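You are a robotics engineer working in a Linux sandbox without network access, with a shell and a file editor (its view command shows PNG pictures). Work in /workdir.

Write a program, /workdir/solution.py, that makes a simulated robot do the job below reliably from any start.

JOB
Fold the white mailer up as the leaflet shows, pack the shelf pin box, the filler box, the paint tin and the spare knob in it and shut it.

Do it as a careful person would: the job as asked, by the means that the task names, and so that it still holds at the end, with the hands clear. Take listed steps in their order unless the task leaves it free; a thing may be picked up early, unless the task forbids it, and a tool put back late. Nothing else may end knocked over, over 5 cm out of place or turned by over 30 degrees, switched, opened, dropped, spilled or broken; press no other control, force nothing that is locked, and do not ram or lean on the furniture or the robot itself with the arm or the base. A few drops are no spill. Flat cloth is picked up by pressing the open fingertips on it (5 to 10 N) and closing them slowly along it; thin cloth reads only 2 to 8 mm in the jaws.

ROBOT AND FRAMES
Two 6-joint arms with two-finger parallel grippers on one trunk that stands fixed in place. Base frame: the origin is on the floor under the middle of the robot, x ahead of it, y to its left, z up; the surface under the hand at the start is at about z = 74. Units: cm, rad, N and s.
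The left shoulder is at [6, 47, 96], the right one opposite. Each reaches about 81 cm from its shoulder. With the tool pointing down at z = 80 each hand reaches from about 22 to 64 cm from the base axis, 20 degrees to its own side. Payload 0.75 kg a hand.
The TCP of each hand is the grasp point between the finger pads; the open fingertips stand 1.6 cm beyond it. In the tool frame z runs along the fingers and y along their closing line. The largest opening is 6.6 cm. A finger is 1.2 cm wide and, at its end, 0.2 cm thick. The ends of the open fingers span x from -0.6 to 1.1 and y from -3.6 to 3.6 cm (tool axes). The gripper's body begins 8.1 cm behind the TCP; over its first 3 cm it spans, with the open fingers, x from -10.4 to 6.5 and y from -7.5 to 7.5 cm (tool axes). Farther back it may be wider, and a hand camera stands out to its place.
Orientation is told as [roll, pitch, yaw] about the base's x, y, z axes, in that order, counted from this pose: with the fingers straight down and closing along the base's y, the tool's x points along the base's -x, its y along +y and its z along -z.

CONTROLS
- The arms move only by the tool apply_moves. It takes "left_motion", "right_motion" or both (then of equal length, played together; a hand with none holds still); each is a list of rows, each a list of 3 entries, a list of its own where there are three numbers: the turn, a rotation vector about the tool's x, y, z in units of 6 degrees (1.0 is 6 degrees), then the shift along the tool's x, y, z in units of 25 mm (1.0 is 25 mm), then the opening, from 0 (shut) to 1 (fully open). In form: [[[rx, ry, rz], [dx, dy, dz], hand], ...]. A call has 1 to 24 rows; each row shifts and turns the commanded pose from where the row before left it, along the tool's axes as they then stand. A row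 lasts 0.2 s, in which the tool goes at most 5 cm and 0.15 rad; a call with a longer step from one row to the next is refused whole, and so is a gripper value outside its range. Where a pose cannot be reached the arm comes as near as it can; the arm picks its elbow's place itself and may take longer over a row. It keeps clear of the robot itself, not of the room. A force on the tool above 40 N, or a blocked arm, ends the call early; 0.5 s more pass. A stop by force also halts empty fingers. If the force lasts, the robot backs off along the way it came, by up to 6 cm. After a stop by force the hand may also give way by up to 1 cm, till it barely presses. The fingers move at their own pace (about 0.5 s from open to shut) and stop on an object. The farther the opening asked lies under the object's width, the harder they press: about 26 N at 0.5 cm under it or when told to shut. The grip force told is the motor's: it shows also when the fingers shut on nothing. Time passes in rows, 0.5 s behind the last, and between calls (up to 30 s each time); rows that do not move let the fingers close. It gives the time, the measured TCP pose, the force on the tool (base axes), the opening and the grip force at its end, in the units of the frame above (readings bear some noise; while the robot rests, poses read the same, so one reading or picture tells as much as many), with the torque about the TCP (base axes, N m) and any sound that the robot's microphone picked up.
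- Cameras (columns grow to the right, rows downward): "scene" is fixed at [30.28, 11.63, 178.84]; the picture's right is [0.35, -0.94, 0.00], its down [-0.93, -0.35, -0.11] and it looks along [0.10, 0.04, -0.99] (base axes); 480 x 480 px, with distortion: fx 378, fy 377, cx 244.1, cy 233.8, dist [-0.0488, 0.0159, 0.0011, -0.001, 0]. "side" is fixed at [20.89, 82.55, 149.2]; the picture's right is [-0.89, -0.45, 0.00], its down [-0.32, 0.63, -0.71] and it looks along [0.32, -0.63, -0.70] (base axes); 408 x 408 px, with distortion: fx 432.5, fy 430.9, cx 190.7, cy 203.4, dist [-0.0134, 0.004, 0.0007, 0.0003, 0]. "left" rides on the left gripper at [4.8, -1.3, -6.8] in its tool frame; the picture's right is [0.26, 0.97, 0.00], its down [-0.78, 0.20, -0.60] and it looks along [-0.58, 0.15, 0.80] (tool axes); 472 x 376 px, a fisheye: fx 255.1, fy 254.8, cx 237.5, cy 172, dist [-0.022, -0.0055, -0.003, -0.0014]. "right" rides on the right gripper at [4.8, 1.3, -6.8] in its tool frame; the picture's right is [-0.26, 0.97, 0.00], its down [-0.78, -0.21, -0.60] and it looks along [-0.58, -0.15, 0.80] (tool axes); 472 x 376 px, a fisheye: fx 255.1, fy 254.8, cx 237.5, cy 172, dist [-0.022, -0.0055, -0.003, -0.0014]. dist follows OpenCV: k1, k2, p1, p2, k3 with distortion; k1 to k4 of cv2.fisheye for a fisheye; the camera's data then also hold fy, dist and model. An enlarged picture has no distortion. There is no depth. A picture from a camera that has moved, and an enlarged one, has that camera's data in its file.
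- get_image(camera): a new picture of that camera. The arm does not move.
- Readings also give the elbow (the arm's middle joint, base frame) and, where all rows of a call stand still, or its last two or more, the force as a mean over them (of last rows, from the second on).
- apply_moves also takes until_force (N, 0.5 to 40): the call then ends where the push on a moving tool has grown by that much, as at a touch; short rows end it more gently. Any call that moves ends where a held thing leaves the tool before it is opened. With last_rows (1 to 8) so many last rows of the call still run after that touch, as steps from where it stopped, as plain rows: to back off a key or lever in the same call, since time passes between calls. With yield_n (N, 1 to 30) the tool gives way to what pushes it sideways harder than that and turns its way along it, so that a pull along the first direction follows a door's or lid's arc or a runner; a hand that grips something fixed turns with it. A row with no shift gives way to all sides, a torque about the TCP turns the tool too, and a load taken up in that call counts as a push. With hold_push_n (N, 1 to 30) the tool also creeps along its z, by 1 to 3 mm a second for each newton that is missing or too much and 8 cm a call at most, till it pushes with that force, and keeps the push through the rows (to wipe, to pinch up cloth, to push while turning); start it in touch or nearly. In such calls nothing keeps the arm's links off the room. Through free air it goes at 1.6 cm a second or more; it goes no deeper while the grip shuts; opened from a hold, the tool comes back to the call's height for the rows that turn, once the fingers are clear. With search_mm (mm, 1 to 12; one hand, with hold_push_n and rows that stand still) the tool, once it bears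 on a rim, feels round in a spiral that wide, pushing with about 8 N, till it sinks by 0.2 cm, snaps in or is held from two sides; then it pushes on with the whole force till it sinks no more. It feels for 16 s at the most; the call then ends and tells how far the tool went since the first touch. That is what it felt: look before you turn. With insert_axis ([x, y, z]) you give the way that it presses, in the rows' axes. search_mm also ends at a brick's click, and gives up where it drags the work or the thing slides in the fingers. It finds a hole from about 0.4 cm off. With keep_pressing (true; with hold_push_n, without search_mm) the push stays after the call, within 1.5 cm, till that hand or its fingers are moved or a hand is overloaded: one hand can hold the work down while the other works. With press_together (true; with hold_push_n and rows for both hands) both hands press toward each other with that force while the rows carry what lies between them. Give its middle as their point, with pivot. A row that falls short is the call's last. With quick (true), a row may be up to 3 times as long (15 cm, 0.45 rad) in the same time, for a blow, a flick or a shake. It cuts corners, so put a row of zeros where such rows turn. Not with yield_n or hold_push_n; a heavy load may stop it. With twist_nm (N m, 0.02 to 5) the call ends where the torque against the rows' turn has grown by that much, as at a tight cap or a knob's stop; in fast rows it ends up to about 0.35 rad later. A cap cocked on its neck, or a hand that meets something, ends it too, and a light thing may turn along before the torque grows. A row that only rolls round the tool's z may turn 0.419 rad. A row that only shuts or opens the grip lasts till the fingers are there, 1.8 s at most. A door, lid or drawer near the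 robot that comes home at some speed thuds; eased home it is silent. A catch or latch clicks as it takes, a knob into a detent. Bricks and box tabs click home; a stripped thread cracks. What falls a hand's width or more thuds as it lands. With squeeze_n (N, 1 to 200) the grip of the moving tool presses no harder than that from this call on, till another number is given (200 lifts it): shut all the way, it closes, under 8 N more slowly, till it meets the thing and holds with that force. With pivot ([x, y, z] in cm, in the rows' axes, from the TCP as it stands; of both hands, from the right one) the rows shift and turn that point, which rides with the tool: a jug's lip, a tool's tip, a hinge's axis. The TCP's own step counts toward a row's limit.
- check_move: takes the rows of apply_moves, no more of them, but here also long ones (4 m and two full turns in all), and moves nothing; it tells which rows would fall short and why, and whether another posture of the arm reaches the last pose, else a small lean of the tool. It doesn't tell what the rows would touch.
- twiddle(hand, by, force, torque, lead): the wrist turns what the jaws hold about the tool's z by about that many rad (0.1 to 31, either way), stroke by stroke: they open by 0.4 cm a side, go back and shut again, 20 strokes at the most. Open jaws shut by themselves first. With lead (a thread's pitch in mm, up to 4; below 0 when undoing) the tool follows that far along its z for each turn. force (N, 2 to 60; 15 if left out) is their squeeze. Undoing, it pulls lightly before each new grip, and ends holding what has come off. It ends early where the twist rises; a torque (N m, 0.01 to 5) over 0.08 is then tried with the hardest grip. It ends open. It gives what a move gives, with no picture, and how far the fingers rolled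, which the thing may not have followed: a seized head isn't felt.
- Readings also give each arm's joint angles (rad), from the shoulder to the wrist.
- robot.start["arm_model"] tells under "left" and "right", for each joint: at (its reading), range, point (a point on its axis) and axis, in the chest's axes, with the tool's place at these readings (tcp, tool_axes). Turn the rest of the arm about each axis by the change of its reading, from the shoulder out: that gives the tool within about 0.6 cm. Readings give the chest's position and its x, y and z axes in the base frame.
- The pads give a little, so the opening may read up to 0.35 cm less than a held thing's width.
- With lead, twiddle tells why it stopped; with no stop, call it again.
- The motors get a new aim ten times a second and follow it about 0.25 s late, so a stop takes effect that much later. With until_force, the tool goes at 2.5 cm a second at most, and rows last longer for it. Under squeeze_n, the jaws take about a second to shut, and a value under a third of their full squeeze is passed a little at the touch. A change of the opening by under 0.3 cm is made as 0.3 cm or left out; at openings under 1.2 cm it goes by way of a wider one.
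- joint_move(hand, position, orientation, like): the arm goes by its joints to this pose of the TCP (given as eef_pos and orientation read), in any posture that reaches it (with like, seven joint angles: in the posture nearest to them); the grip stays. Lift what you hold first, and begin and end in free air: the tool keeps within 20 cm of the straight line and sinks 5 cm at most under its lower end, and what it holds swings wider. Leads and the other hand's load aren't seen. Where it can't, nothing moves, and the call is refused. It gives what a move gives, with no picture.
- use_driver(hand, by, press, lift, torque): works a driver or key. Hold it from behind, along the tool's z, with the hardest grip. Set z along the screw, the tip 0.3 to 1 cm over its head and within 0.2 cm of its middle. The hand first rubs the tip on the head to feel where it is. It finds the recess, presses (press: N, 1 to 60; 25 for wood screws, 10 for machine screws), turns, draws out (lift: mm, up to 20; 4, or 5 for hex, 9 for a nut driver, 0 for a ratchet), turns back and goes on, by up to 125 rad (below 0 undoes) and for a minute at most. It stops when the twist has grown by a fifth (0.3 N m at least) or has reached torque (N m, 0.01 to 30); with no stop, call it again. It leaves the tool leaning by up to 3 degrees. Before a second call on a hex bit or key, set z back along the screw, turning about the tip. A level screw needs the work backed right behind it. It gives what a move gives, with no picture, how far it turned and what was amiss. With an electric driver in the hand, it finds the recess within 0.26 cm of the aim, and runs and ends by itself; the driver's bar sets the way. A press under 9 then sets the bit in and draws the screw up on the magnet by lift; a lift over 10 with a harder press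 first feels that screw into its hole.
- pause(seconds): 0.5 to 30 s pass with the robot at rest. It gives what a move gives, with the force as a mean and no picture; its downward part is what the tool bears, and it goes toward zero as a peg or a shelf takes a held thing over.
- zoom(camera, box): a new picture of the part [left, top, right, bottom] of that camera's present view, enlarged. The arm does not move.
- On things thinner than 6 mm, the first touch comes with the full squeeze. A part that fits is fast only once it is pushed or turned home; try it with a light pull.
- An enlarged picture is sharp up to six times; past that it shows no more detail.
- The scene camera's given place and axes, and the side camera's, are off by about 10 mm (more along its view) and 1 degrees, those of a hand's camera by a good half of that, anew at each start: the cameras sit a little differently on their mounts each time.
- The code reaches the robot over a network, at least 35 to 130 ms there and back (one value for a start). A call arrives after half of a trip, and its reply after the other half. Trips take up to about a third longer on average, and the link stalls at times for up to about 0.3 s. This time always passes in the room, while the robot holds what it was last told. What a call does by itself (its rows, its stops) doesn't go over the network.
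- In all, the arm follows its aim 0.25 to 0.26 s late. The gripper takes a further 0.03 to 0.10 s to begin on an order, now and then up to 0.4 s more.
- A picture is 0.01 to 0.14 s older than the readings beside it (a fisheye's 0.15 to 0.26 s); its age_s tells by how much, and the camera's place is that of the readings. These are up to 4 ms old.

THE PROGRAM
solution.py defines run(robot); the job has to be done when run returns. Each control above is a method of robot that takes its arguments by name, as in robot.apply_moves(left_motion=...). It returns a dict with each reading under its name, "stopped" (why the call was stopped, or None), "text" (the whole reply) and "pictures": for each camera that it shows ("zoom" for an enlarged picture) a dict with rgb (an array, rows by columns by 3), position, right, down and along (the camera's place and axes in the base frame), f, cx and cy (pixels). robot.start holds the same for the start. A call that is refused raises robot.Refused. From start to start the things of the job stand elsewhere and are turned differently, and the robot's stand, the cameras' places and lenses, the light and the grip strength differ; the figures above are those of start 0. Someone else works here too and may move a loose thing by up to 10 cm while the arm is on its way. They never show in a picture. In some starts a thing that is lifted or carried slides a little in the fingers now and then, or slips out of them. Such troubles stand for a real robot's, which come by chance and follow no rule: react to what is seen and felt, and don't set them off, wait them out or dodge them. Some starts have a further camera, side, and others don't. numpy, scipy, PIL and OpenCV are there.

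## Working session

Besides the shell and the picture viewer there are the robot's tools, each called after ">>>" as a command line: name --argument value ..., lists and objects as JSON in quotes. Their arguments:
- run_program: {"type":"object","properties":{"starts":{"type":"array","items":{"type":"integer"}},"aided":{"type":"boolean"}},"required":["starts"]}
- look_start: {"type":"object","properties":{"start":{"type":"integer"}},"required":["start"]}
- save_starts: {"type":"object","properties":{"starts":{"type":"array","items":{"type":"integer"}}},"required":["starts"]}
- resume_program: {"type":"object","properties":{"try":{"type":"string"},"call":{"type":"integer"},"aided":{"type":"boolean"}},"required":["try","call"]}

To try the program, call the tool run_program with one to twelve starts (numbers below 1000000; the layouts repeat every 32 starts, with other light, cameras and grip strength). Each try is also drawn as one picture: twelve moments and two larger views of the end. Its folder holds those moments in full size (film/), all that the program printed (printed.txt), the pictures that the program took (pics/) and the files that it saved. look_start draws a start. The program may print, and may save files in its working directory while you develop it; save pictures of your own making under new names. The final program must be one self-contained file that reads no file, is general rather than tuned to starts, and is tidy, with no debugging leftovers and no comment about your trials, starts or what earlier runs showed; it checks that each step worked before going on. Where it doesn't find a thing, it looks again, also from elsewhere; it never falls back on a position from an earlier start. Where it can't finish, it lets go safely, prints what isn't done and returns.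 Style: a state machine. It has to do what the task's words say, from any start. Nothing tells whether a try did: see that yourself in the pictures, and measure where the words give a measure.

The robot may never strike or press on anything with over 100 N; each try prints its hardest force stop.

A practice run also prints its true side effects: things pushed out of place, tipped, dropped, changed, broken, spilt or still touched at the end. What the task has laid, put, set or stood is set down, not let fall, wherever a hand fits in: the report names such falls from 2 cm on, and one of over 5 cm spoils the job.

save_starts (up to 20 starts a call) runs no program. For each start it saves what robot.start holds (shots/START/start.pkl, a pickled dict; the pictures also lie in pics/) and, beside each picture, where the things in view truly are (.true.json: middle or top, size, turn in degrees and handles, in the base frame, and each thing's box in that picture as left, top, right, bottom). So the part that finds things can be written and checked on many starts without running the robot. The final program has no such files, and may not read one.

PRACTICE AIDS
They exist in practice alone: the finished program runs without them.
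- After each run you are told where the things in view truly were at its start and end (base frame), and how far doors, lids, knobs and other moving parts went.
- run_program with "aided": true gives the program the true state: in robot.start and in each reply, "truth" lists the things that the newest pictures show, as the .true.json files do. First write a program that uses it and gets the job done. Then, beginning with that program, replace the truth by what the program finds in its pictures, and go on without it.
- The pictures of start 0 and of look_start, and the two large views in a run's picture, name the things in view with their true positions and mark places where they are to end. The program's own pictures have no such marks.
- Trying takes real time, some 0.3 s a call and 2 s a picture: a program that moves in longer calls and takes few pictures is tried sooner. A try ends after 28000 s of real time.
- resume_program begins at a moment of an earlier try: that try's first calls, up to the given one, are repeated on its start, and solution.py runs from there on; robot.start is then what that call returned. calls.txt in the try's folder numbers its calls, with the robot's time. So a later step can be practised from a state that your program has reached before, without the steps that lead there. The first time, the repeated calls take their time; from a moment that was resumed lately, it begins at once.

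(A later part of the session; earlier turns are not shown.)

```bash
cd /workdir && cat src/40_arm.py
```

```text
# ---------------------------------------------------------------- driving an arm

STIFFNESS = np.array([43, 265, 227, 35, 100, 35])
BACKLASH = -np.array([.15, .07, .15, .3, .17, .38]) * DEG


class Trouble(Exception):
    """A step went wrong in a way that calls for letting go and looking again."""


class Unseen(Trouble):
    """A picture does not show the mailer as it was expected."""


def servo_lag(q, heading):
    """How far the joints rest from their command, by weight and by friction against their last heading."""
    hand = (spin(1, q[1] + q[2]) @ spin(2, q[3]) @ spin(1, q[4]))[0, 2]
    elbow = np.sin(q[1] + q[2]) + .35 * hand
    shoulder = elbow + 1.3 * np.sin(q[1] + CRANK)
    weight = np.array([0, 11.5 * shoulder, 16 * elbow - 4.5, 0, 4 * hand, 0])
    return 1e-3 * (weight - heading * np.array([5.2, 2 + 5.7 * shoulder, 6.5, 2, 1, 4]))


class Arm:
    """Moves one arm by joint aims, leading the command by what the soft joints lag."""

    def __init__(self, robot, side):
        self.robot, self.side = robot, side
        self.offset = np.zeros(6)    # the joints' true angles less their readings
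        self.trim = np.zeros(6)      # what the last picture showed beyond that
        self.bias = np.zeros(6)      # the lag that the model misses
        self.heading = np.zeros(6)
        self.push = 0.               # downward force, in N
        self.leaning = False         # keeps the big joints' friction lead as it is
        self.gripping = False
        self.seen = False
        self.adrift = True           # the command is only roughly known, as at the start or after a stop
        self.partner = None
        self.clicks = 0
        self.read(robot.start)
        self.command, self.aim, self.grip = self.reading, self.q.copy(), min(self.gap, OPEN)
        self.mount = self.sample = None

    def read(self, reply):
        R = Rotation.from_euler('xyz', reply[self.side + '_orientation']).as_matrix() @ DOWN
        self.reading = pose(R, reply[self.side + '_eef_pos'] + R @ TIP)
        self.wrist = 1 if reply[self.side + '_joint angles'][5] > 0 else -1
        self.q = inverse(self.side, self.reading, self.wrist)
        self.gap = reply[self.side + '_opening']
        self.force, self.torque = (np.array(reply[self.side + name]) for name in ('_wrist_force', '_torque'))
        self.clicks += ''.join(re.findall(r'heard:.*', reply.get('text', ''))).count('click')

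    def swing(self, q):
        """Goes by the joints, which also gives the arm a known command."""
        T = forward(self.side, q)
        angles = Rotation.from_matrix(T[:3, :3] @ DOWN).as_euler('xyz')
        reply = self.robot.joint_move(hand=self.side, position=apply(T, [-TIP])[0].tolist(), orientation=angles.tolist(),
                                      like=np.insert(q * JOINT_SENSE[self.side], 2, 0).tolist())
        self.read(reply)
        self.command, self.aim, self.heading, self.bias, self.adrift = T, self.q.copy(), np.zeros(6), np.zeros(6), False
        if reply['stopped']:
            self.halted(reply)
            raise Trouble(reply['stopped'])

    def halted(self, reply):
        """A stop sets the commands of both arms to where the hands are."""
        self.partner.read({**reply, 'text': ''})
        for arm in (self, self.partner):
            arm.command, arm.adrift = arm.reading, True

    def relax(self):
        self.push, self.leaning, self.gripping = 0., False, False

    def resync(self):
        """Swings a little up or, if the arm is stretched, back."""
        step = EZ if self.q[2] > .7 else 2 * unit(SHOULDER[self.side] - self.reading[:3, 3])
        self.swing(inverse(self.side, shift(*step) @ self.reading, self.wrist))

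    def cross(self, q, gap):
        """Goes to joint angles through free air, swinging where the wrist passes its straight position."""
        if q[4] * self.aim[4] < 0:
            near, far = (self.aim + (q - self.aim) * np.clip((s * STRAIGHT * self.wrist - self.aim[4]) / (q[4] - self.aim[4]), 0, 1)
                         for s in (1, -1))
            self.follow([near], gap, speed=4.5, turn=.14)
            self.swing(far)
        self.follow([q], gap, speed=4.5, turn=.14)

    def links(self):
        return self.q + BACKLASH * self.heading

    def pose(self):
        """Where the hand truly is, as well as is known."""
        return nudged(forward(self.side, self.links() + self.offset), self.trim)

    def aimed_pose(self):
        return nudged(forward(self.side, self.aim + self.offset), self.trim)

    def aim_for(self, T, wrist=None):
        return inverse(self.side, nudged(T, -self.trim), wrist or self.wrist) - self.offset

    def learn_lag(self):
        self.bias += wrap(self.links() - self.aim)

    def settle(self):
        """Makes up for what the hand has come to rest off its aim; False if that is too much for free air."""
        miss = np.linalg.norm(gap_between(self.pose(), self.aimed_pose())[:3])
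        if .35 < miss < 2:
            self.learn_lag()
            self.follow([self.aim] * 2)
        return miss < 2

    def level(self):
        """Rocks the pressing hand until both of its open fingers bear."""
        step, last = .9 * DEG, 0
        for _ in range(9):
            T = self.aimed_pose()
            axis = unit(np.cross(T[:3, 1], EZ))
            twist = self.torque @ axis
            step, last = step / (1 + (twist * last < 0)), twist
            aim = self.aim_for(about(T[:3, 3], axis * step * np.sign(twist)) @ T)
            if abs(twist) < .25 or joint_room(aim) < -.12:
                break
            self.follow([aim] * 2)

    def commanded(self, q, last):
        step = q - last
        step[:3] *= not self.leaning
        self.heading = np.clip(self.heading + step / .001, -1, 1)
        lead = -BACKLASH * self.heading - servo_lag(q, self.heading) - self.bias
        return forward(self.side, q + lead - tip_jacobian(self.side, q)[2] * self.push / 100 / STIFFNESS)

    def follow(self, aims, gaps=None, push=None, speed=2., turn=.1, **options):
        """Goes through joint aims, at most speed (cm) and turn (rad) a row, with these jaw gaps and pushes."""
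        gaps = np.broadcast_to(self.grip if gaps is None else gaps, len(aims))
        pushes = np.broadcast_to(self.push if push is None else push, len(aims))
        if joint_room(np.array(aims)).min() < min(-.17, joint_room(self.aim)):
            raise Trouble('a pose is out of reach')
        targets = []
        for q, gap, self.push in zip(aims, gaps, pushes):
            q0, gap0 = self.aim, self.grip
            way = forward(self.side, np.linspace(q0, q, 9))
            steps = np.array([gap_between(a, b) for a, b in zip(way, way[1:])])
            n = int(8 * max(np.linalg.norm(steps[:, :3], axis=1).max() / speed,
                            np.linalg.norm(steps[:, 3:], axis=1).max() / turn)) + 1
            for f in (np.arange(n) + 1) / n:
                target = self.commanded(q0 + f * (q - q0), self.aim)
                self.aim, self.grip = q0 + f * (q - q0), gap0 + f * (gap - gap0)
                targets.append((target, self.grip))
        self.play(targets, options)

    def play(self, targets, options):
        """Sends commanded poses and gaps as rows; it goes on after card has left fingers that were not to hold it."""
        while targets:
            rows, done, command = [], [], self.command
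            for k, (target, gap) in enumerate(targets):
                way = between(command, target, 4.6, .145)
                if len(rows) + len(way) > 24:
                    break
                for T in way:
                    step = shift(*TIP) @ inv(command) @ T @ shift(*-TIP)
                    rows.append([(rotvec(step[:3, :3]) / (6 * DEG)).tolist(), (step[:3, 3] / 2.5).tolist(),
                                 float(np.clip(gap / OPEN, 0, 1))])
                    command = T
                    done.append(k + 1)
            reply = self.robot.apply_moves(**{self.side + '_motion': rows}, **options)
            self.read(reply)
            self.command, why, row = command, reply['stopped'], len(rows)
            if why:
                self.halted(reply)
                if self.gripping or 'left the tool' not in why:
                    self.relax()
                    self.aim = self.links()
                    raise Trouble(why)
                if self.partner.push:
                    self.partner.follow([self.partner.aim] * 2)
                row = min(row, int(next(iter(re.findall(r'row (\d+)', why)), row)))
            targets = targets[max(done[row - 1] - bool(why), 1):]

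    def trace(self, poses, gaps=None, **options):
        """Goes through poses in the base frame."""
        self.follow(self.aim_for(np.array(poses)), gaps, **options)

    def line(self, T, gap=None, **options):
        way = between(self.aimed_pose(), T, options.get('speed', 2.) * .95, options.get('turn', .1) * .95)
        self.trace(way, np.linspace(self.grip, self.grip if gap is None else gap, len(way) + 1)[1:], **options)

    def jaws(self, gap, squeeze=200, rows=3):
        self.follow([self.aim] * rows, gap, squeeze_n=squeeze)

    def wait(self, seconds):
        self.read(self.robot.pause(seconds=seconds))

    def calibrate(self):
        self.resync()
        self.jaws(OPEN)
        self.sample = self.picture()
        self.mount = find_mount(self.sample, self.side, self.gap)

    def picture(self):
        """A picture is older than the readings, so the hand has to rest first."""
        self.wait(.5)
        return self.robot.get_image(camera=self.side)['pictures'][self.side]

    def outline(self):
        return arm_outline(self.side, self.q + self.offset, self.gap)


# ---------------------------------------------------------------- keeping track of the mailer

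LEAST_SHARE = .5    # of the edges that a picture should show


class Tracker:
    """Estimates the mailer's place and folds, and the arms' joint offsets, from the hand cameras."""

    def __init__(self, arms):
        self.arms = arms
        self.x = np.zeros(16)    # the mailer's x, y, yaw and height, then each arm's offsets
        self.P = np.diag(np.r_[1, 1, 1, .2, np.tile(np.array([.6, .6, .8, 1.5, 1.5, 1.5]) * DEG, 2)] ** 2)
        self.angles = dict.fromkeys(NAMES[1:], 0.)
        self.doubt = dict.fromkeys(NAMES[1:], .3)
        self.slide = np.zeros(3)
        self.outcomes = []    # the folds that the last stroke may have left
        self.locked = set()   # creases that the closed sides hold fast

    @property
    def spot(self):
        return self.x[:3]

    @property
    def frame(self):
        return shift(z=self.x[3]) @ on_table(self.x[:3])

    def disturb(self, cm, degrees, spot=None):
        """The mailer may have slid and turned by about this much."""
        if spot is not None:
            self.x[:3] = spot
        self.slide = np.hypot(self.slide, [cm, cm, degrees * DEG])

    def expect(self, angles, doubt):
        for name in set(angles) - self.locked:
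            narrow = name.startswith('top')    # no picture tells this crease from the next
            self.angles[name], self.doubt[name] = angles[name], min(doubt, 5.5) if narrow else doubt

    def lock(self, angles):
        self.expect(angles, 1)
        self.locked |= set(angles)

    def hand(self, arm):
        return inv(self.frame) @ arm.pose()

    def prior(self, arm, hand, folds=()):
        loose = np.r_[[.5] * 3, [1.3 * DEG] * 3] * (1 if arm.seen else 2)
        spread = np.r_[self.slide + 1e-3, loose, np.array(list(self.doubt.values())) * DEG]
        return hand @ arm.mount, hand[:3, 3], {**self.angles, **{name: folds[name] for name in set(folds) - self.locked}}, spread

    def fit(self, arm, picture):
        """The best fit over the possible outcomes; None if there is none."""
        fitters = [EdgeFit(picture, *self.prior(arm, self.hand(arm), folds)) for folds in self.outcomes or [{}]]
        fits = [dict(fit, fitter=fitter, spot=self.spot.copy()) for fitter in fitters for fit in [fitter.solve()] if fit]
        return max(fits, key=lambda fit: fit['score'], default=None)

    def search(self, arm, picture):
        """The same, but a poor fit is tried again more freely; a mailer that may have moved far is sought by its silhouette."""
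        spot, slide = self.spot.copy(), self.slide
        fits = [self.fit(arm, picture)]
        if slide[0] > 2:
            view = TopView(picture, arm.pose() @ arm.mount)
            self.x[:3], _ = view.find(view.only(view.white), faces(self.angles), spot, 12, spot[2] + np.arange(-24, 25, 4) * DEG)
        if slide[0] > 2 or slide[0] < 1 and fits[0] and fits[0]['share'] < LEAST_SHARE + .1:
            self.slide = np.array([1.2, 1.2, 4 * DEG])
            fits.append(self.fit(arm, picture))
            self.x[:3], self.slide = spot, slide
        return max(filter(None, fits), key=lambda fit: fit['score'], default=None)

    def look(self, arm, level=True):
        """Takes a picture with this hand and, if the mailer is recognised in it, updates everything."""
        fit = self.search(arm, arm.picture())
        if fit is None or fit['share'] < LEAST_SHARE:
            return False
        if fit['good'].sum() < 15 or not level:    # a glimpse or a tipped mailer confirms a known place, but measures nothing
            return self.slide[0] < .8
        self.x[:3] = fit['spot']
        move, angles = fit['fitter'].state(fit['z'])
        for name, sd in zip(NAMES[1:], np.sqrt(np.diag(fit['covariance'])[9:]) / DEG):
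            due, found = (fit[key][fit['owner'] == INDEX[name]].sum() for key in ('weight', 'good'))
            doubt = self.doubt[name]
            if due > 8 and found < .22 * due:    # the panel is not where it is thought to be
                angles[name], doubt = self.angles[name], min(30, max(1.3 * doubt, 6 + .3 * abs(self.angles[name])))
            elif sd < .5 * doubt:
                doubt = max(1.5 * sd, .3 + .01 * angles[name])
            self.expect({name: angles[name]}, doubt)
        unsure = [{name: angle for name, angle in folds.items() if self.doubt[name] > 5} for folds in self.outcomes]
        self.outcomes = [folds for folds in unsure if folds]
        hand = self.hand(arm)
        A = np.c_[np.array([[1, 0, 0, 0, 0, 0], [0, 1, 0, 0, 0, 0], [-hand[1, 3], hand[0, 3], 0, 0, 0, 1]]).T, np.eye(6)]
        self.update(arm, move @ hand, A @ fit['covariance'][:9, :9] @ A.T)
        return True

    def update(self, arm, hand, noise):
        own = slice(4, 10) if arm.side == 'left' else slice(10, 16)

        def predicted(x):
            return inv(shift(z=x[3]) @ on_table(x[:3])) @ forward(arm.side, arm.links() + x[own])

        self.P[:3, :3] += np.diag(self.slide ** 2)
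        now = predicted(self.x)
        H = np.stack([gap_between(now, predicted(self.x + e)) / 1e-5 for e in 1e-5 * np.eye(16)], 1)
        S = H @ self.P @ H.T + noise + np.diag(np.r_[[.2] * 3, [.5 * DEG] * 3] ** 2)
        gain = self.P @ H.T @ np.linalg.inv(S)
        self.x += gain @ gap_between(now, hand)
        self.P -= gain @ H @ self.P
        self.slide = np.zeros(3)
        self.arms['left'].offset, self.arms['right'].offset = self.x[4:10].copy(), self.x[10:].copy()
        arm.trim = gap_between(forward(arm.side, arm.links() + arm.offset), self.frame @ hand)
        arm.seen = True
```

```bash
cd /workdir && cat src/50_plan.py src/70_fold.py
```

```text
# ---------------------------------------------------------------- planning

HAND_FRONT = 19.5    # no hand may come nearer to the robot's stand
ARM_RADIUS = 3.5


class Stroke:
    """A hand's way in the mailer's frame: poses, jaw gaps, the mailer's folds at each, and what the fingers may touch."""

    def __init__(self, poses, gaps, shapes, touch=(), **details):
        self.wrist = 1
        self.holds = None    # poses in which the right hand may hold the mailer meanwhile
        self.rest = {}       # the folds that the stroke should leave
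        self.poses = np.array(poses)
        self.gaps = np.broadcast_to(gaps, len(poses))
        self.shapes = shapes if isinstance(shapes, list) else [shapes] * len(poses)
        self.touch = touch
        self.keys = np.unique(np.linspace(0, len(poses) - 1, 14).round().astype(int))
        self.__dict__.update(details)

    def other_wrist(self):
        twin = copy.copy(self)
        twin.wrist = -self.wrist
        return twin

    def clearance(self, side):
        """How far the hand keeps from the table and from the card that it is not meant to touch."""
        untouched = ~np.isin(CARD_OWNER, [INDEX[name] for name in self.touch])
        least = apply(self.poses, body_corners(side))[..., 2].min()
        for k in self.keys:
            points = apply(inv(self.poses[k]), card(self.shapes[k]))
            least = min(least, body_distance(side, points).min() - HALF,
                        finger_distance(points[untouched], self.gaps[k]).min() - HALF + .5)
        return least


def stand_room(side, T):
    """How far hands at these poses keep from the robot's own stand."""
    corners = np.insert(np.vstack([body_corners(side), finger_corners(OPEN)]), 3, 1, 1)
    x, z = (corners @ T[..., axis, :].reshape(-1, 4).T for axis in (0, 2))
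    return np.maximum(x - HAND_FRONT, z - 104).min(0).reshape(T.shape[:-2])


def reach_margin(side, poses, wrist):
    """How well an arm can follow poses (..., k, 4, 4) without a jump; positive if it can."""
    q = inverse(side, poses, wrist)
    margin = np.minimum(joint_room(q), stand_room(side, poses) / 20).min(-1)
    return np.where(abs(np.diff(q, axis=-2)).max((-1, -2), initial=0) < 1.2, margin, -1)


def arm_distance(side, q, points):
    elbow, wrist = elbow_and_wrist(side, q)
    return np.minimum(segment_distance(elbow, wrist, points).min(-1),
                      segment_distance(0 * elbow + SHOULDER[side], elbow, points).min(-1)) - ARM_RADIUS


def free_distance(side, q, gap, points):
    """How far the whole arm, at each of the joint angles q, keeps from the points and the table."""
    T = forward(side, q)
    local = apply(inv(T), points)
    lowest = apply(T, np.vstack([body_corners(side), finger_corners(gap)]))[..., 2].min(-1) - TABLE
    return np.min([body_distance(side, local).min(-1), finger_distance(local, gap).min(-1),
                   arm_distance(side, q, points), lowest, stand_room(side, T) + 2.5], 0)


def route(side, start, goal, gap, points, want, rng):
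    """Joint angles that lead from start to goal clear of the points; None if no way is found."""
    ends = free_distance(side, np.array([start, goal]), gap, points)
    tips = forward(side, np.array([start, goal]))

    def clear(way):
        steps = np.vstack([np.linspace(a, b, int(abs(b - a) @ [25, 25, 20, 10, 10, 6]) + 6) for a, b in zip(way, way[1:])])
        for q in (steps[5::16], steps[3::4], steps):
            near = np.linalg.norm(forward(side, q)[:, None, :3, 3] - tips[:, :3, 3], axis=-1)
            need = np.minimum(want, (ends - .15 + .15 * np.maximum(near - 4 * (ends < .6), 0)).min(1)) + 3 * (abs(q[:, 4]) < STRAIGHT - .1)
            if (free_distance(side, q, gap, points) < need).any():
                return False
        return True

    if clear([start, goal]):
        return [goal]
    for _ in range(4):
        ways = []
        for size in np.repeat([4, 8, 13, 20, 28], 60):
            vias = [nudged(T @ shift(z=-rng.uniform(0, size / 2)),
                           np.r_[rng.normal(0, size / 4, 2), rng.uniform(0, size), rng.normal(0, size / 100, 3)]) for T in tips]
            vias = np.array([inverse(side, T, np.sign(q[4])) for T, q in zip(vias, (start, goal))])
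            ways += [np.array([start, *v, goal]) for v in (vias, vias[:1], vias[1:]) if joint_room(v).min() > -.05]
        for way in sorted(ways, key=lambda way: np.linalg.norm(np.diff(way, axis=0) * [4, 4, 3, 1, 1.5, .7], axis=1).sum()):
            if clear(way):
                return list(way[1:])
    return None


SPOTS = np.stack(np.meshgrid(np.arange(26., 59, 2), np.arange(6., 63, 2), np.arange(-180, 180, 10) * DEG, indexing='ij'), -1)
SPOT_FRAMES = on_table(SPOTS)


def spot_cell(spot):
    cell = np.round((spot - SPOTS[0, 0, 0]) / [2, 2, 10 * DEG]).astype(int)
    return (*np.clip(cell[:2], 0, np.array(SPOTS.shape[:2]) - 1), cell[2] % SPOTS.shape[2])


def spread_from(start, cost, q):
    """The least cost of dragging from the start cell to each cell, and each cell's step back."""
    steps = [(i, j, k) for i in (-1, 0, 1) for j in (-1, 0, 1) for k in (-1, 0, 1) if i or j or k]
    prices = []
    for step in steps:
        price = cost * np.linalg.norm(step) + np.where(abs(q - np.roll(q, step, (0, 1, 2))).max(-1) < 1, 0, np.inf)
        if step[0]:
            price[0 if step[0] > 0 else -1] = np.inf
        if step[1]:
            price[:, 0 if step[1] > 0 else -1] = np.inf
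        prices.append(price)
    total, back = np.full(cost.shape, np.inf), np.zeros(cost.shape + (3,), int)
    total[start], changed = 0, True
    while changed:
        changed = False
        for step, price in zip(steps, prices):
            offer = np.roll(total, step, (0, 1, 2)) + price
            better = offer < total - 1e-6
            total[better], back[better] = offer[better], step
            changed |= better.any()
    return total, back


# ---------------------------------------------------------------- folding

class Folder(Hands):

    def pry_strokes(self, angles, ears):
        """One fingertip presses behind a crease while the other lifts the ear's edge off the table."""
        strokes, leans = [], (0, 0, 10, 20, 30, 40)
        for name in ears:
            panel = PANELS[name]
            heel = np.array([7.44 * panel.out[0], 7.8 * np.sign(panel.crease[1]), 2 * HALF + .07])
            flat = about(heel, -2.8 * DEG * panel.axis) @ aimed(heel + panel.out * OPEN / 2, -EZ, panel.out)
            shapes = [{**angles, name: lean} for lean in leans]
            for T in both_ways(flat):
                poses = [shift(z=3 * (k == 0)) @ about(heel, panel.axis * lean * DEG) @ T for k, lean in enumerate(leans)]
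                strokes.append(Stroke(poses, OPEN, shapes, (name, panel.parent), name=name, rests=[heel, heel + 7 * panel.out]))
        return strokes

    def best_pry(self, ears):
        """How to lift one of these ears or, while the mailer offers no grip, any ear that will give one."""
        angles = self.box.angles
        if self.handles(angles):
            return self.choose(self.pry_strokes(angles, [ear for ear in ears if angles[ear] > 3] or ears))
        strokes = self.fitting(self.pry_strokes(angles, [ear for ear in EARS if max(angles[ear], angles[PANELS[ear].parent]) < RAISED]))
        strokes = sorted(self.possible(strokes, self.box.frame, 0), key=lambda stroke: (angles[stroke.name] < 3, stroke.name not in ears))
        for least, stroke in itertools.product((.12, 0, -.5), strokes):
            if self.handles({**angles, stroke.name: RAISED + 2}, least):
                return stroke
        raise Trouble('no ear is within reach')

    def land(self, arm, T, out):
        """Sets the fingertips down with a firm push, again until they stand where they should."""
        for _ in range(3):
            self.trace(arm, [shift(z=1.2) @ T], push=0)
            self.trace(arm, [T], push=7, speed=.3)
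            arm.follow([arm.aim], push=np.clip(arm.push + .6 * (20 - arm.force[2]), 0, 12))
            servo = wrap(arm.links() - arm.aim)
            self.look(arm)
            miss = gap_between(T, self.box.hand(arm))
            print('    miss out %.2f along %.2f z %.2f tilt %.1f F %s push %.0f' % (miss[:3] @ out, miss[:3] @ np.cross(out, EZ), miss[2], miss[3:] @ np.cross(out, EZ) / DEG, arm.force.round(), arm.push))
            if -.35 < miss[:3] @ out < .85 and np.linalg.norm(miss[:2]) < 1.1 and miss[2] < .17:
                return
            arm.bias += .3 * servo

    def pry(self, stroke):
        arm, panel, box = self.left, PANELS[stroke.name], self.box
        before = box.angles[stroke.name]
        self.reach(arm, stroke)
        self.land(arm, stroke.poses[1], panel.out)
        arm.leaning = True
        arm.jaws(2.6, 12, 5)
        T = arm.aimed_pose()
        heel = apply(T, [[0, -arm.gap / 2 * np.sign(stroke.poses[1, :3, 1] @ panel.out), 0]])[0]
        axis = box.frame[:3, :3] @ panel.axis
        arm.trace([shift(z=.15 * np.sin(a)) @ about(heel, axis * a) @ T for a in np.r_[2, np.linspace(6, 38, 7)] * DEG])
        arm.wait(2)
        self.note('lifted', snap=False)
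        arm.relax()
        T = arm.aimed_pose()
        arm.trace([shift(z=z) @ T for z in (.5, 1, 1.5)] + [shift(z=3) @ T @ shift(z=-2)], [2.6, 2.6, OPEN, OPEN])
        box.disturb(1, 4)
        box.expect({stroke.name: max(before + 6, 12)}, 9)
        self.look(arm)

    def bend_strokes(self, angles, name, grips, names, there, back, rest, gap, **details):
        """Pinches a panel, takes creases through the angles there and eases them back to where they will rest."""
        there, back = through(names, there), through(names, there[-1:] + back)
        return [pinch_stroke(angles, name, way, there + back, gap, peak=2 + len(there), rest=dict(zip(names, rest)), **details)
                for grip in grips for way in both_ways(grip)]

    def bend(self, stroke, push=8):
        arm = self.left
        self.pinch(arm, stroke)
        self.note('pinched', snap=False)
        self.trace(arm, stroke.poses[2:stroke.peak], 0, push=push)
        arm.wait(6)
        self.note('peak')
        self.trace(arm, stroke.poses[stroke.peak:], 0, push=push / 2)
        self.let_go(arm, stroke.gaps[0])
        self.check(arm, 12, 1, 6)

    def wall_strokes(self, angles, wall, n, top=151):
        """Stands a wall up by its raised ear: first half way, then well past upright, with the ear flattened."""
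        ear, sx, sy = wall + ' ear ' + n, SIGN[n], PANELS[wall].out[1]
        now, raised = angles[wall], angles[ear]
        if now < 30:
            grips = [on_panel(ear, (sx * 11.3, sy * 8.5), slanted(sx, sy, slant)) for slant in (60, 70)]
            return self.bend_strokes(angles, ear, grips, [wall, ear], [(now, 52), (now + 10, 54), (70, 54)], [(38, 40)], (41, 31), 5.8)
        steep = wall == 'front' and angles['back'] < 30
        ways = [(10.2, 9.3, 0), (10.2, 9.3, 15), (10.8, 9.4, 30)] if steep else [(11.2, 9.4, 40), (11.8, 9.1, 40), (11.4, 9.3, 50)]
        there = [(max(now, 48), min(raised, 14)), (max(now, 65) + 5, 5), (max(now + 10, 92), 2), (126, 0), (top, -16)]
        grips = [on_panel(ear, (sx * x, sy * y), slanted(sx, sy, slant)) for x, y, slant in ways]
        return self.bend_strokes(angles, ear, grips, [wall, ear], there, [(126, 0), (88, 3)], (sprung_back(top - 4), 3), 5)

    def holds(self, angles, n):
        """How the right hand can hold the mailer at the end opposite to side n: by the closed side, the ears or the flap."""
        sx, far = -SIGN[n], 'outer ' + OPPOSITE[n]
        if far in self.box.locked:
            turns = [leaning(lean, 90 - 90 * sx + aside, 0) for aside in (0, -20 * sx) for lean in (70, 58)]
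            return np.array([pose(R, (sx * 8.49, -2, 6.1) - R @ FLANK) for R in turns])
        if max(angles[far], angles['outer ' + n]) > 10:
            turns = [leaning(lean, 90 - 90 * sx, 0) for lean in (66, 72)]
            return np.array([pose(R, (sx * 8.49, 0, 6.1) - R @ FLANK) for R in turns])
        return np.array([pose(leaning(lean, 90 - 90 * sx + aside, 0), (sx * x, 0, 2 * HALF + .5 * np.sin(lean * DEG)))
                         for x in (12.5, 18.5) for lean in (20, 33, 45) for aside in (0, -25, 25)])

    def ear_strokes(self, angles, wall, n):
        """Pushes an ear round, well past square."""
        ear, sx, sy = wall + ' ear ' + n, SIGN[n], PANELS[wall].out[1]
        now = angles[wall]
        path = through([ear, wall], [(angles[ear], now), (angles[ear] + 25, now + 4), (110, now + 2), (153, now - 2)], 9)
        shapes, turned = [{**angles, **step} for step in path], np.array([step[ear] for step in path])
        ways = ([((20, -90), (32, 10), 180), ((30, -50), (32, 10), -45), ((40, -50), (32, 10), 135)] if wall == 'front' else
                [((48, azimuth), (35, -65), roll) for azimuth in (-30, -15) for roll in (-45, 45)])
        return [push_stroke(ear, (sx * 12.2, sy * 7.3), shapes, turning(first, last, roll, sx, turned / 153),
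                            max((turned < 80).sum() - 1, 0), rest={ear: 88, wall: now - 4}, holds=self.holds(angles, n))
                for first, last, roll in ways]

    def sweep(self, stroke):
        arm = self.left
        self.reach(arm, stroke)
        self.trace(arm, stroke.poses[:stroke.peak], 0, speed=1.5)
        arm.wait(5)
        self.note('peak')
        self.trace(arm, stroke.poses[stroke.peak:], 0)
        self.check(arm, 15, 1, 5)

    def tilt_strokes(self, angles, n):
        """Tips the mailer by its front wall onto a side's flap, which the table then creases."""
        sx, outer, strokes = SIGN[n], PANELS['outer ' + n], []
        path = through(['front'], [(angles['front'],), (91,)], 8)
        tilts = np.r_[np.zeros(len(path)), np.linspace(7, 50, 7), np.linspace(43, 0, 7)] * DEG
        for slant in (0, -20):
            for grip in both_ways(on_panel('front', (sx * 3, -8.8), slanted(sx, -1, slant))):
                stroke = pinch_stroke(angles, 'front', grip, path + path[-1:] * 14, 4, peak=len(path) + 9,
                                      rest={'outer ' + n: 23, 'front': 84})
                stroke.poses[2:] = np.array([about(outer.crease, -outer.axis * tilt) for tilt in tilts]) @ stroke.poses[2:]
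                strokes.append(stroke)
        return strokes

    def side_turns(self, n, turned):
        """For both ways round of the hand: where along the side it works, and its turns as the side's creases add up."""
        return [(y, [spin(0, np.interp(now, (110, 160), (0, aslant)) * DEG)
                     @ leaning(np.interp(now, (105, 175), (38, 0)), 90 - 90 * SIGN[n], roll * SIGN[n]) for now in turned])
                for roll, y, aslant in ((-90, -1.9, 0), (90, -3.2, 15))]

    def side_stroke(self, n, poses, gaps, shapes, peak):
        return Stroke(poses, gaps, shapes, side_names(n) + ['front ear ' + n, 'back ear ' + n], name='inner ' + n,
                      holds=self.holds(shapes[0], n), peak=peak)

    def roll_strokes(self, angles, n):
        """The inner finger wipes the wall's top over the ears and takes the inner wall down; the outer one backs it."""
        sx, names = SIGN[n], side_names(n)
        angles = {**angles, 'front': 90, 'back': 89}
        outer = angles[names[0]]
        rise = through(names + ['at'], [(outer, 0, 0, 19.5), (max(outer, 55), 4, 4, 18.6), (90, 8, 8, 17.8)], 5)
        path = rise + through(names + ['at'], [(90, 8, 8, 17.8), (90, 88, 14, 18), (90, 90, 55, 18.6), (90, 90, 74, 18.9)], 5)[1:]
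        shapes, turned, strokes = [{**angles, **step} for step in path], [sum(step[name] for name in names) for step in path], []
        for y, turns in self.side_turns(n, turned):
            poses, gaps = [], []
            for shape, R, now in zip(shapes, turns, turned):
                T = bearing(names[2], (sx * shape['at'], y), shape, R)
                gaps.append(np.clip(np.interp(now, (140, 168, 195, 225), (7.6, 11.7, 11.3, 9.05)) - sx * T[0, 3], 0, OPEN))
                poses.append(T @ shift(y=gaps[-1] / 2 * np.sign(sx * R[0, 1])))
            strokes.append(self.side_stroke(n, [shift(3.5 * sx, 0, 2) @ poses[0], shift(x=1.5 * sx) @ poses[0], *poses],
                                            [0, 0] + gaps, [angles] * 2 + shapes, 2 + len(rise)))
        return strokes

    def reroll_strokes(self, angles, n):
        """A side that has sprung open again is stood up by the outer finger before the inner one takes it down."""
        sx, names = SIGN[n], side_names(n)
        path = through(names + ['turned', 'x', 'z', 'gap'],
                       [(50, 48, 30, 105, 20, 3.8, OPEN), (50, 48, 50, 105, 11.8, 3.6, 6.4), (90, 48, 40, 112, 9.1, 4.6, 5.4),
                        (90, 62, 40, 130, 9.1, 4.6, 4.9), (90, 80, 40, 153, 9.1, 4.1, 4.2), (90, 90, 50, 168, 9.1, 3.4, 3.4),
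                        (90, 90, 74, 175, 9.05, 2.7, 2.5)], 5)
        strokes, shapes, gaps = [], [{**angles, 'front': 90, 'back': 89, **step} for step in path], [step['gap'] for step in path]
        for y, turns in self.side_turns(n, [step['turned'] for step in path]):
            poses = [pose(R, (sx * step['x'], y, step['z'])) @ shift(y=-step['gap'] / 2 * np.sign(sx * R[0, 1])) for step, R in zip(path, turns)]
            strokes.append(self.side_stroke(n, poses, gaps, shapes, 2))
        return strokes

    def square_walls(self, stroke, n):
        """The holding hand draws the walls upright by side n's ears; it sits down anew where these have slipped away."""
        box, slack = self.box, None
        for _ in range(8):
            self.look(self.left)
            if box.angles['front'] > 86 and 85.5 < box.angles['back'] < 89.5:
                return
            now = ear_tops(box.angles, n)[1] - self.right.grip
            if slack is not None and now > slack + .6:
                self.hold(stroke)
                slack = None
            else:
                slack = now if slack is None else slack
                self.draw_walls(n, {wall: min(goal, box.angles[wall] + 9) for wall, goal in (('front', 89.5), ('back', 87.5))})
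        raise Trouble('the walls do not stand upright')

    def roll(self, stroke):
        arm, box, n = self.left, self.box, stroke.name[-1]
        self.release()
        self.travel(arm, box.frame @ shift(stroke.poses[-1, 0, 3] * .7, -1, 13) @ stroke.poses[-1], OPEN, stroke.wrist)
        self.look(arm)
        self.hold(stroke)
        if box.locked:
            self.look(arm, level=False)
        else:
            self.square_walls(stroke, OPPOSITE[n])
        self.travel(arm, box.frame @ stroke.poses[0], stroke.gaps[0], stroke.wrist)
        arm.clicks = self.right.clicks = 0
        self.undertake({'outer ' + n: 50, 'front': 84, 'back': 80})
        self.trace(arm, stroke.poses[:stroke.peak], stroke.gaps[:stroke.peak], speed=.7)
        self.note('risen')
        self.under_way = [closed_side(n)] + [dict(zip(side_names(n), (51, 49, inner)), front=84, back=80) for inner in (3, 60)]
        self.trace(arm, stroke.poses[stroke.peak:], stroke.gaps[stroke.peak:], speed=.7)
        self.note('roll 90/90')
        self.click(stroke)

    def clicked(self):
        return self.left.clicks + self.right.clicks > 1

    def click(self, stroke):
        """Squeezes the inner wall's foot against the outer wall, so that its tabs slide over the slots, and pushes them in.

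        Where they will not go, the holding hand eases the front and back walls out, and then in.
        """
        arm, box, n = self.left, self.box, stroke.name[-1]
        sx, y, held = SIGN[n], stroke.poses[-1, 1, 3], self.right.grip
        R = spin(1, -3 * sx * DEG) @ stroke.poses[-1, :3, :3]
        for height, squeeze, ease in ((1, 7, 0), (.7, 7, 0), (1, 11, .5), (.7, 11, .2), (1, 11, -.4), (.4, 7, 0)):
            if ease and not box.locked:
                self.right.jaws(min(OPEN, held + ease))
            self.trace(arm, [pose(R, (sx * 7.5, y, height))], 3.4, push=0, speed=.4)
            self.trace(arm, [pose(R, (sx * 8.5, y, height + .1))], .9, speed=.15, squeeze_n=40)
            arm.jaws(0, 40, 6)
            self.note('squeezed')
            arm.jaws(0, squeeze, 4)
            self.trace(arm, [pose(R, (sx * 8.5, y, height - .4))], push=12, speed=.1)
            self.note('pushed', snap=False)
            if self.clicked():
                box.lock(closed_side(n))
                self.under_way = []
                break
        self.let_go(arm, 3, 7)
        self.release()
        self.check(arm, 10, hidden=['top ' + n, 'front ear ' + n, 'back ear ' + n])
```

```bash
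cd /workdir && cat src/60_hands.py | head -330
```

```text
# ---------------------------------------------------------------- hands at work on the mailer

RIDGE_GAP = 4.2    # of the fingers that hold the mailer by a closed side
PARKED = {'left': np.array([0, -.3, 1.9, 0, 1.3, 0]), 'right': np.array([.2, -.3, 1.9, 0, 1.3, 0])}


def pinch_stroke(angles, name, grip, path, gap, back=4., **details):
    """Comes in along the fingers, pinches a panel and takes it through a list of folds."""
    shapes = [{**angles, **step} for step in path]
    poses = [placed(shape)[INDEX[name]] @ grip for shape in shapes]
    closed = name in EARS and angles['inner ' + name[-1]] > 78
    touch = (name, *side_names(name[-1]), 'back ear ' + name[-1]) if closed else (name, PANELS[name].parent)
    return Stroke([poses[0] @ shift(z=-back), poses[0]] + poses, [gap, gap] + [2 * HALF] * len(poses),
                  [angles, angles] + shapes, touch, name=name, **details)


def bearing(name, point, shape, R):
    """The pose, turned as R, in which the shut fingers just bear on a panel's underside near a point of the flat blank."""
    move, panel = placed(shape)[INDEX[name]], PANELS[name]
    normal, shifts = -move[:3, 2], np.arange(0, 4, .07)
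    near = np.stack(np.meshgrid(*[np.arange(-4, 4.1, .25)] * 2), -1).reshape(-1, 2) + point
    near = (apply(move, np.insert(near[within(panel.outline, near)], 2, 0, 1)) - apply(move, [(*point, 0)])) @ R
    blocked = finger_distance(near - shifts[:, None, None] * (normal @ R), 0).min(-1) < .05
    tip = apply(move, [(*point, 0)])[0] + normal * shifts[blocked].max(initial=0)
    return pose(R, tip)


def push_stroke(name, point, shapes, turns, release, touch=(), **details):
    """The shut fingers bear on a panel through the shapes, and go back with it as far as the shape numbered release."""
    poses = [bearing(name, p, shape, R) for p, shape, R in zip(np.broadcast_to(point, (len(shapes), 2)), shapes, turns)]
    order = [*range(len(poses)), *range(len(poses) - 2, release - 1, -1)]
    first, last = (shift(*placed(shapes[k])[INDEX[name], :3, 2] * -.9) @ poses[k] for k in (0, release))
    return Stroke([first @ shift(z=-4), first, *(poses[k] for k in order), last @ shift(z=-5)], 0,
                  [shapes[k] for k in (0, 0, *order, release)], (name, *touch), name=name, peak=2 + len(poses), **details)


def leaning(lean, azimuth, roll):
    """A hand's turn, in degrees: its wrist leans toward the azimuth, and without a roll the depth camera is uppermost."""
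    return spin(2, azimuth * DEG) @ spin(1, lean * DEG) @ spin(0, np.pi) @ spin(2, roll * DEG)


def turning(first, last, roll, sx, shares):
    """Turns on the way from one (lean, azimuth) to another, mirrored for the side with sx = -1."""
    return [leaning(lean, 90 - sx * (90 - azimuth), sx * roll)
            for lean, azimuth in first + np.subtract(last, first) * shares[:, None]]


def ear_tops(angles, n):
    """The frame between the top corners of a side's ears, and how far apart these are."""
    moves = placed(angles)
    front, back = (apply(moves[INDEX[wall + ' ear ' + n]], [(SIGN[n] * 11.05, y, HALF)])[0] for wall, y in (('front', -10.86), ('back', 10.86)))
    _, y, z = back - front
    return pose(spin(0, np.arctan2(z, y)), (front + back) / 2), np.hypot(y, z)


def slanted(sx, sy, degrees):
    return sx * np.sin(degrees * DEG), sy * np.cos(degrees * DEG)


def both_ways(grip):
    return grip, grip @ FLIP


def through(names, corners, step=6.):
    """Folds in small steps along a list of angle tuples."""
    corners = np.array(corners, float).reshape(-1, len(names))
    rows = [corners[0]]
    for a, b in zip(corners, corners[1:]):
        rows += list(np.linspace(a, b, int(abs(b - a).max() / step) + 2)[1:])
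    return [dict(zip(names, row)) for row in rows]


class Hands:
    """Looking, reaching, pinching and dragging."""

    def __init__(self, robot):
        self.robot = robot
        self.arms = {side: Arm(robot, side) for side in SHOULDER}
        self.left, self.right = self.arms['left'], self.arms['right']
        self.left.partner, self.right.partner = self.right, self.left
        self.box = Tracker(self.arms)
        self.room = None
        self.holding = False
        self.rng = np.random.default_rng(0)
        self.setbacks = 0          # troubles since a step last went through
        self.fumbles = collections.Counter()    # pinches for dragging that failed, by panel
        self.sure = False          # the mailer has just been found unmoved, after a close look that did not show it
        self.under_way = []        # the sets of folds that the present stroke may leave
        self.skew = np.zeros(3)    # what the scene camera's places are off by

    def obstacles(self, arm):
        known = [apply(self.box.frame, card(self.box.angles)), self.room.points] if self.room else []
        return np.vstack([*known, arm.partner.outline()])

    def travel(self, arm, T, gap=None, wrist=None):
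        """Takes the hand through free air to a pose in the base frame."""
        gap = arm.grip if gap is None else gap
        if arm.adrift or (abs(wrap(arm.links() - arm.aim) + arm.bias) > np.repeat([.04, .06], 3)).any():
            arm.resync()
        way = route(arm.side, arm.aim + arm.offset, arm.aim_for(T, wrist) + arm.offset, max(gap, arm.gap), self.obstacles(arm),
                    4.5 if arm.gripping else 2, self.rng)
        if way is None:
            raise Trouble('no free way for the %s hand' % arm.side)
        for q in way:
            arm.cross(q - arm.offset, gap)
        miss = gap_between(forward(arm.side, arm.links()), forward(arm.side, arm.aim))
        if np.linalg.norm(miss[:3]) > 3 or np.linalg.norm(miss[3:]) > 6 * DEG:
            arm.resync()
            raise Trouble('the %s hand did not arrive' % arm.side)
        arm.learn_lag()

    def trace(self, arm, poses, gaps=None, **options):
        arm.trace(self.box.frame @ np.array(poses), gaps, **options)

    def look(self, arm, level=True):
        if not self.box.look(arm, level) and not self.sure:
            raise Unseen('the mailer is not where it was expected')

    def vantages(self, arm, target, nearest, farthest):
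        """Free poses from which the hand's camera looks down on a point, and the effort of going to each."""
        rng = self.rng
        turns = leaning(*rng.uniform([0, -180, -180], [65, 180, 180], (2000, 3)).T)
        sights = apply(arm.mount, SIGHT * rng.uniform(nearest, farthest, (len(turns), 1)))
        poses = pose(turns, target - np.einsum('nij,nj->ni', turns, sights))
        q = inverse(arm.side, poses)
        effort = np.linalg.norm((q - arm.aim) * [4, 4, 3, 1, 1.5, .7], axis=1)
        usable = np.flatnonzero((joint_room(q) > .05) & ((poses @ arm.mount)[:, 2, :3] @ SIGHT < -.55))
        usable = usable[np.argsort(effort[usable] + rng.uniform(0, 3, len(usable)))[:150]]
        usable = usable[free_distance(arm.side, q[usable], OPEN, self.obstacles(arm)) > 3 + 2 * arm.gripping][:50]
        return poses[usable], effort[usable]

    def viewpoints(self, arm):
        """Such poses for the mailer, the most telling first."""
        box, points = self.box, card(self.box.angles)
        weights = np.maximum([box.doubt.get(NAMES[i], 0) for i in CARD_OWNER], .5) ** 2
        poses, effort = self.vantages(arm, apply(box.frame, [np.average(points, 0, weights) / 2 + points.mean(0) / 2])[0], 21, 30)
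        clear = clear_of_fingers(arm.sample, arm.mount)
        left = np.array([Sight(arm.sample, clear, *box.prior(arm, inv(box.frame) @ T)).promise() for T in poses]).reshape(-1, 25)
        return poses[np.argsort(np.log(np.hypot(left[:, 9:], 1.2 * DEG)).sum(1) + .4 * np.log(left[:, 6:9]).sum(1) + .15 * effort)]

    def overview(self, arm, names=(), within=2.5):
        """Looks at the mailer from well chosen places until it is found and these creases' angles are known."""
        failed = []
        for _ in range(4):
            T = next((T for T in self.viewpoints(arm) if all(np.linalg.norm((T - F)[:3, 0]) > .6 for F in failed)), None)
            if T is not None:
                self.travel(arm, T, 0 if arm.gripping else OPEN, 1)
                if not self.box.look(arm):
                    failed.append(T)
                    self.box.disturb(2, 6)
                elif all(self.box.doubt[name] < within for name in names):
                    return
        if len(failed) == 4 or self.box.slide.any():
            raise Trouble('the mailer is not where it was expected')

    def check(self, arm, doubt, cm=.7, degrees=3, hidden=()):
        """After a stroke: measures the mailer's place, and which of the possible folds it has."""
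        box, folds = self.box, next(iter(self.under_way), {})
        box.disturb(cm, degrees)
        box.expect({name: angle for name, angle in box.angles.items() if angle > 5 and box.doubt[name] < 3}, 3)
        box.outcomes = self.under_way
        box.expect(folds, doubt)
        self.overview(arm, set(folds) - box.locked - set(hidden))
        self.under_way = []

    def undertake(self, *outcomes):
        """Notes the sets of folds that a stroke may leave: these, or the present ones."""
        self.under_way = [*outcomes, {name: self.box.angles[name] for name in outcomes[0]}]

    def park(self, arm):
        self.travel(arm, forward(arm.side, PARKED[arm.side]), OPEN, 1)

    def make_room(self, arm):
        if abs(arm.partner.aim - PARKED[arm.partner.side]).max() > .2:
            self.park(arm.partner)

    def survey(self, near, radius, yaws):
        """Finds the mailer and maps the table, first with the scene camera and then with the left hand's."""
        box, picture = self.box, self.robot.get_image(camera='scene')['pictures']['scene']
        view = TopView(picture, shift(*self.skew) @ camera_pose(picture))
        spot, score = view.find(view.only(view.white), faces(box.angles), near, radius, yaws)
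        if score < .3:
            raise Trouble('the mailer is not in sight')
        self.room = Room(view, spot, box.angles)
        box.disturb(3, 4, spot)
        self.park(self.right)
        self.overview(self.left)
        self.skew[:2] += box.spot[:2] - spot[:2]
        self.room = Room(TopView(picture, shift(*self.skew) @ camera_pose(picture)), box.spot, box.angles)

    # choosing where the mailer has to lie for a stroke

    def hold_margins(self, holds, frames):
        poses = frames[..., None, :, :] @ holds
        margins = reach_margin('right', poses[..., None, :, :], 1)
        return poses, np.minimum(margins, (poses[..., 0, 3] - self.room.front - 4) / 10)

    def margin(self, arm, stroke, frames):
        poses = frames[..., None, :, :] @ stroke.poses[stroke.keys]
        margin = reach_margin(arm.side, poses, stroke.wrist)
        if hasattr(stroke, 'rests'):
            margin = np.minimum(margin, (apply(frames, stroke.rests)[..., 0].min(-1) - self.room.front - 1) / 10)
        if stroke.holds is not None:
            margin = np.minimum(margin, self.hold_margins(stroke.holds, frames)[1].max(-1))
        return margin

    def keeps_from(self, arm, stroke, frame, points):
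        q = inverse(arm.side, frame @ stroke.poses[stroke.keys], stroke.wrist)
        local = apply(inv(forward(arm.side, q)), points)
        return min(body_distance(arm.side, local).min(), finger_distance(local, OPEN).min(),
                   arm_distance(arm.side, q, points).min())

    def best_hold(self, stroke, frame, spare):
        """The right hand's best pose for holding the mailer during a stroke of the left; None if there is none."""
        poses, margins = self.hold_margins(stroke.holds, frame)
        firm = ~CARRIED[INDEX['outer ' + 'LR'[int(stroke.holds[0, 0, 3] > 0)]], CARD_OWNER]
        swept = np.vstack([card(stroke.shapes[k])[firm] for k in stroke.keys[::2]])
        things = np.vstack([self.room.points, apply(frame, swept[swept[:, 2] > 1])])
        for i in np.argsort(-np.minimum(margins, .2 if stroke.holds[0, 2, 3] > 3 else .3), kind='stable'):
            near, outline = apply(inv(poses[i]), things), arm_outline('right', inverse('right', poses[i]), OPEN)
            if (margins[i] > spare / 20 and body_distance('right', near).min() > .5 + spare / 2
                    and (stroke.holds[i, 2, 3] > 3 or finger_distance(near, OPEN).min() > .8 + spare / 2)
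                    and self.keeps_from(self.left, stroke, frame, outline) > 2 + spare):
                return stroke.holds[i]
        return None

    def is_free(self, arm, stroke, frame, spare=0.):
        q = inverse(arm.side, frame @ stroke.poses[stroke.keys], stroke.wrist)
        return (self.keeps_from(arm, stroke, frame, self.room.points) > 1.5 + spare
                and all(arm_distance(arm.side, q[i], apply(frame, card(stroke.shapes[k]))) > 1 + spare
                        for i, k in enumerate(stroke.keys))
                and (stroke.holds is None or self.best_hold(stroke, frame, spare) is not None))

    def possible(self, strokes, frame, least, spare=0.):
        """The strokes that the left arm can make with the mailer in this frame, the best first."""
        arm = self.left
        margins = [self.margin(arm, stroke, frame) for stroke in strokes]
        order = np.argsort([self.rng.uniform(0, .15 * self.setbacks) - min(m, .4) - .15 * (stroke.wrist == arm.wrist)
                            for m, stroke in zip(margins, strokes)])
        return (strokes[i] for i in order if margins[i] > least and self.is_free(arm, strokes[i], frame, spare))

    def fitting(self, strokes):
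        strokes = [stroke for stroke in strokes if stroke.clearance('left') > .1]
        if not strokes:
            raise Trouble('the hand does not fit in')
        return strokes + [stroke.other_wrist() for stroke in strokes]

    def worth(self, strokes, worth, least=.1):
        """Lowers each spot's worth to how well the left arm could make one of the strokes there; under the least it is 0."""
        worth = worth.copy()
        if strokes[0].holds is not None:
            good = worth > least
            worth[good] = np.minimum(worth[good], self.hold_margins(strokes[0].holds, SPOT_FRAMES[good])[1].max(-1))
        good = worth > least
        frames, best = SPOT_FRAMES[good], np.full(good.sum(), -1.)
        for stroke in strokes:
            hopeful = np.flatnonzero(best < worth[good])
            for T in stroke.poses[[len(stroke.poses) * 2 // 3, 0]]:
                hopeful = hopeful[reach_margin('left', frames[hopeful, None] @ T, stroke.wrist) > np.maximum(best[hopeful], least)]
            best[hopeful] = np.maximum(best[hopeful], self.margin(self.left, stroke, frames[hopeful]))
        worth[good] = np.minimum(worth[good], best)
        return worth * (worth > least)

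    def suitable(self, strokes):
        """Each free spot's worth for one of the strokes; where few suit, tighter ones count too."""
        margins = self.room.margin(self.box.angles, SPOT_FRAMES)
        for room, least in ((0, .1), (0, .05), (-1.1, .05), (-2.1, .05), (-3.1, .03))[min(2 * self.setbacks, 4):]:
            worth = self.worth(strokes, .35 * (margins > room), least)
            if (worth > 0).sum() > 8:
                break
        return worth

    def choose(self, strokes, later=tuple, modest=False):
        """The best of the strokes; first the mailer is dragged round, if need be, to where the later ones also suit."""
        strokes = self.fitting(strokes)
        for least, spare in [(.08, 0), (.02, -.5), (.02, -.5), (0, -1), (-.03, -1)][modest or self.setbacks > 1:]:
            for stroke in self.possible(strokes, self.box.frame, least, spare):
                return stroke
            if least >= 0:
                worth = self.suitable(strokes)
                thens = [self.worth(self.fitting(group), worth) for group in later()]
                self.bring(strokes, worth, sum(np.where(then > 0, 50 * (.35 - then), 35) for then in thens))
        raise Trouble('no place is found for the mailer')

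    def handles(self, angles, least=-.05):
        """The best pinches by which the mailer can be dragged from where it lies; a wing or a tight fit is the last resort."""
        options = [('wing ' + n, (sx * 10, 17), slanted(sx, 1, slant), 0) for n, sx in SIGN.items() for slant in (80, 55)
                   if angles['back'] > 60 and angles['wing ' + n] < 10]
        if angles['front'] > RAISED:
            ways = [(3, -9.5, 45)] if angles['tuck'] > 40 else [(2.4, -8.8, 0), (3.5, -8.8, 35)]
            options += [('front', (sx * x, y), slanted(sx, -1, slant), max(angles['front'], 50)) for sx in (-1, 1) for x, y, slant in ways]
        for wall, sy in (('front', -1), ('back', 1)):
            for n, sx in SIGN.items():
                ear = wall + ' ear ' + n
                if angles['front'] < 60 and max(angles[ear], angles[wall]) > RAISED:
                    options += [(ear, (sx * 11.3, sy * 8.5), slanted(sx, sy, slant), max(angles[ear], 52 * (angles[wall] < 30)))
                                for slant in (90, 60, 40)]
        options += [('front ear ' + n, (sx * x, -8.9), slanted(-sx, -1, slant), 90)
                    for n, sx in SIGN.items() if angles['inner ' + n] > 78 for x, slant in ((12, 15), (12.35, 28), (13.1, 40))]
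        strokes = [pinch_stroke(angles, name, grip, [{name: angle}], 5.8 if angle > angles[name] + 10 else 4)
                   for name, tip, toward, angle in options for grip in both_ways(on_panel(name, tip, toward))]
        for stroke in strokes:
            stroke.ease = stroke.clearance('left')
        strokes = [way for stroke in strokes if stroke.ease > .8 - .5 * (angles['tuck'] > 40) for way in (stroke, stroke.other_wrist())]
        strokes = list(self.possible(strokes, self.box.frame, least))
        return ([stroke for stroke in strokes if 'wing' not in stroke.name and stroke.ease > .8] or strokes)[:5]

    def bring(self, strokes, worth, penalty=0):
        """Drags the mailer to a spot of high worth and low penalty for the strokes, or as near to one as a single grip allows."""
        arm, start = self.left, spot_cell(self.box.spot)
        stands = self.room.margin(self.box.angles, SPOT_FRAMES)
        price = 1 + 2 * np.clip(1.5 - stands, 0, 9) ** 2
        penalty = penalty + np.where(worth > 0, 60 * (.35 - worth), np.inf) + 2 * price
        tightest = min(stands[start] - 1, stands[np.isfinite(penalty)].min(initial=0) - .5)
        plans = []
        for handle in self.handles(self.box.angles):
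            usable = (self.margin(arm, handle, SPOT_FRAMES) > .03) & (stands > tightest)
            held = inverse(arm.side, SPOT_FRAMES @ handle.poses[1], handle.wrist)
            plans.append((handle, *spread_from(start, np.where(usable, price, np.inf), held)))
        if not plans:
            raise Trouble('the mailer offers no grip')
        totals = np.array([total + penalty + 40 * self.fumbles[handle.name] for handle, total, _ in plans])
        for spare, k in itertools.product((.7, 0, -.4), np.argsort(totals, axis=None)[:300]):
            i, *cell = np.unravel_index(k, totals.shape)
            if np.isfinite(totals.flat[k]) and any(self.possible(strokes, SPOT_FRAMES[tuple(cell)], min(.1, worth[tuple(cell)] - .01), spare)):
                return self.drag(plans[i][0], plans[i][2], tuple(cell), start)
        goals = SPOTS[np.isfinite(penalty)]
        if not len(goals):
```

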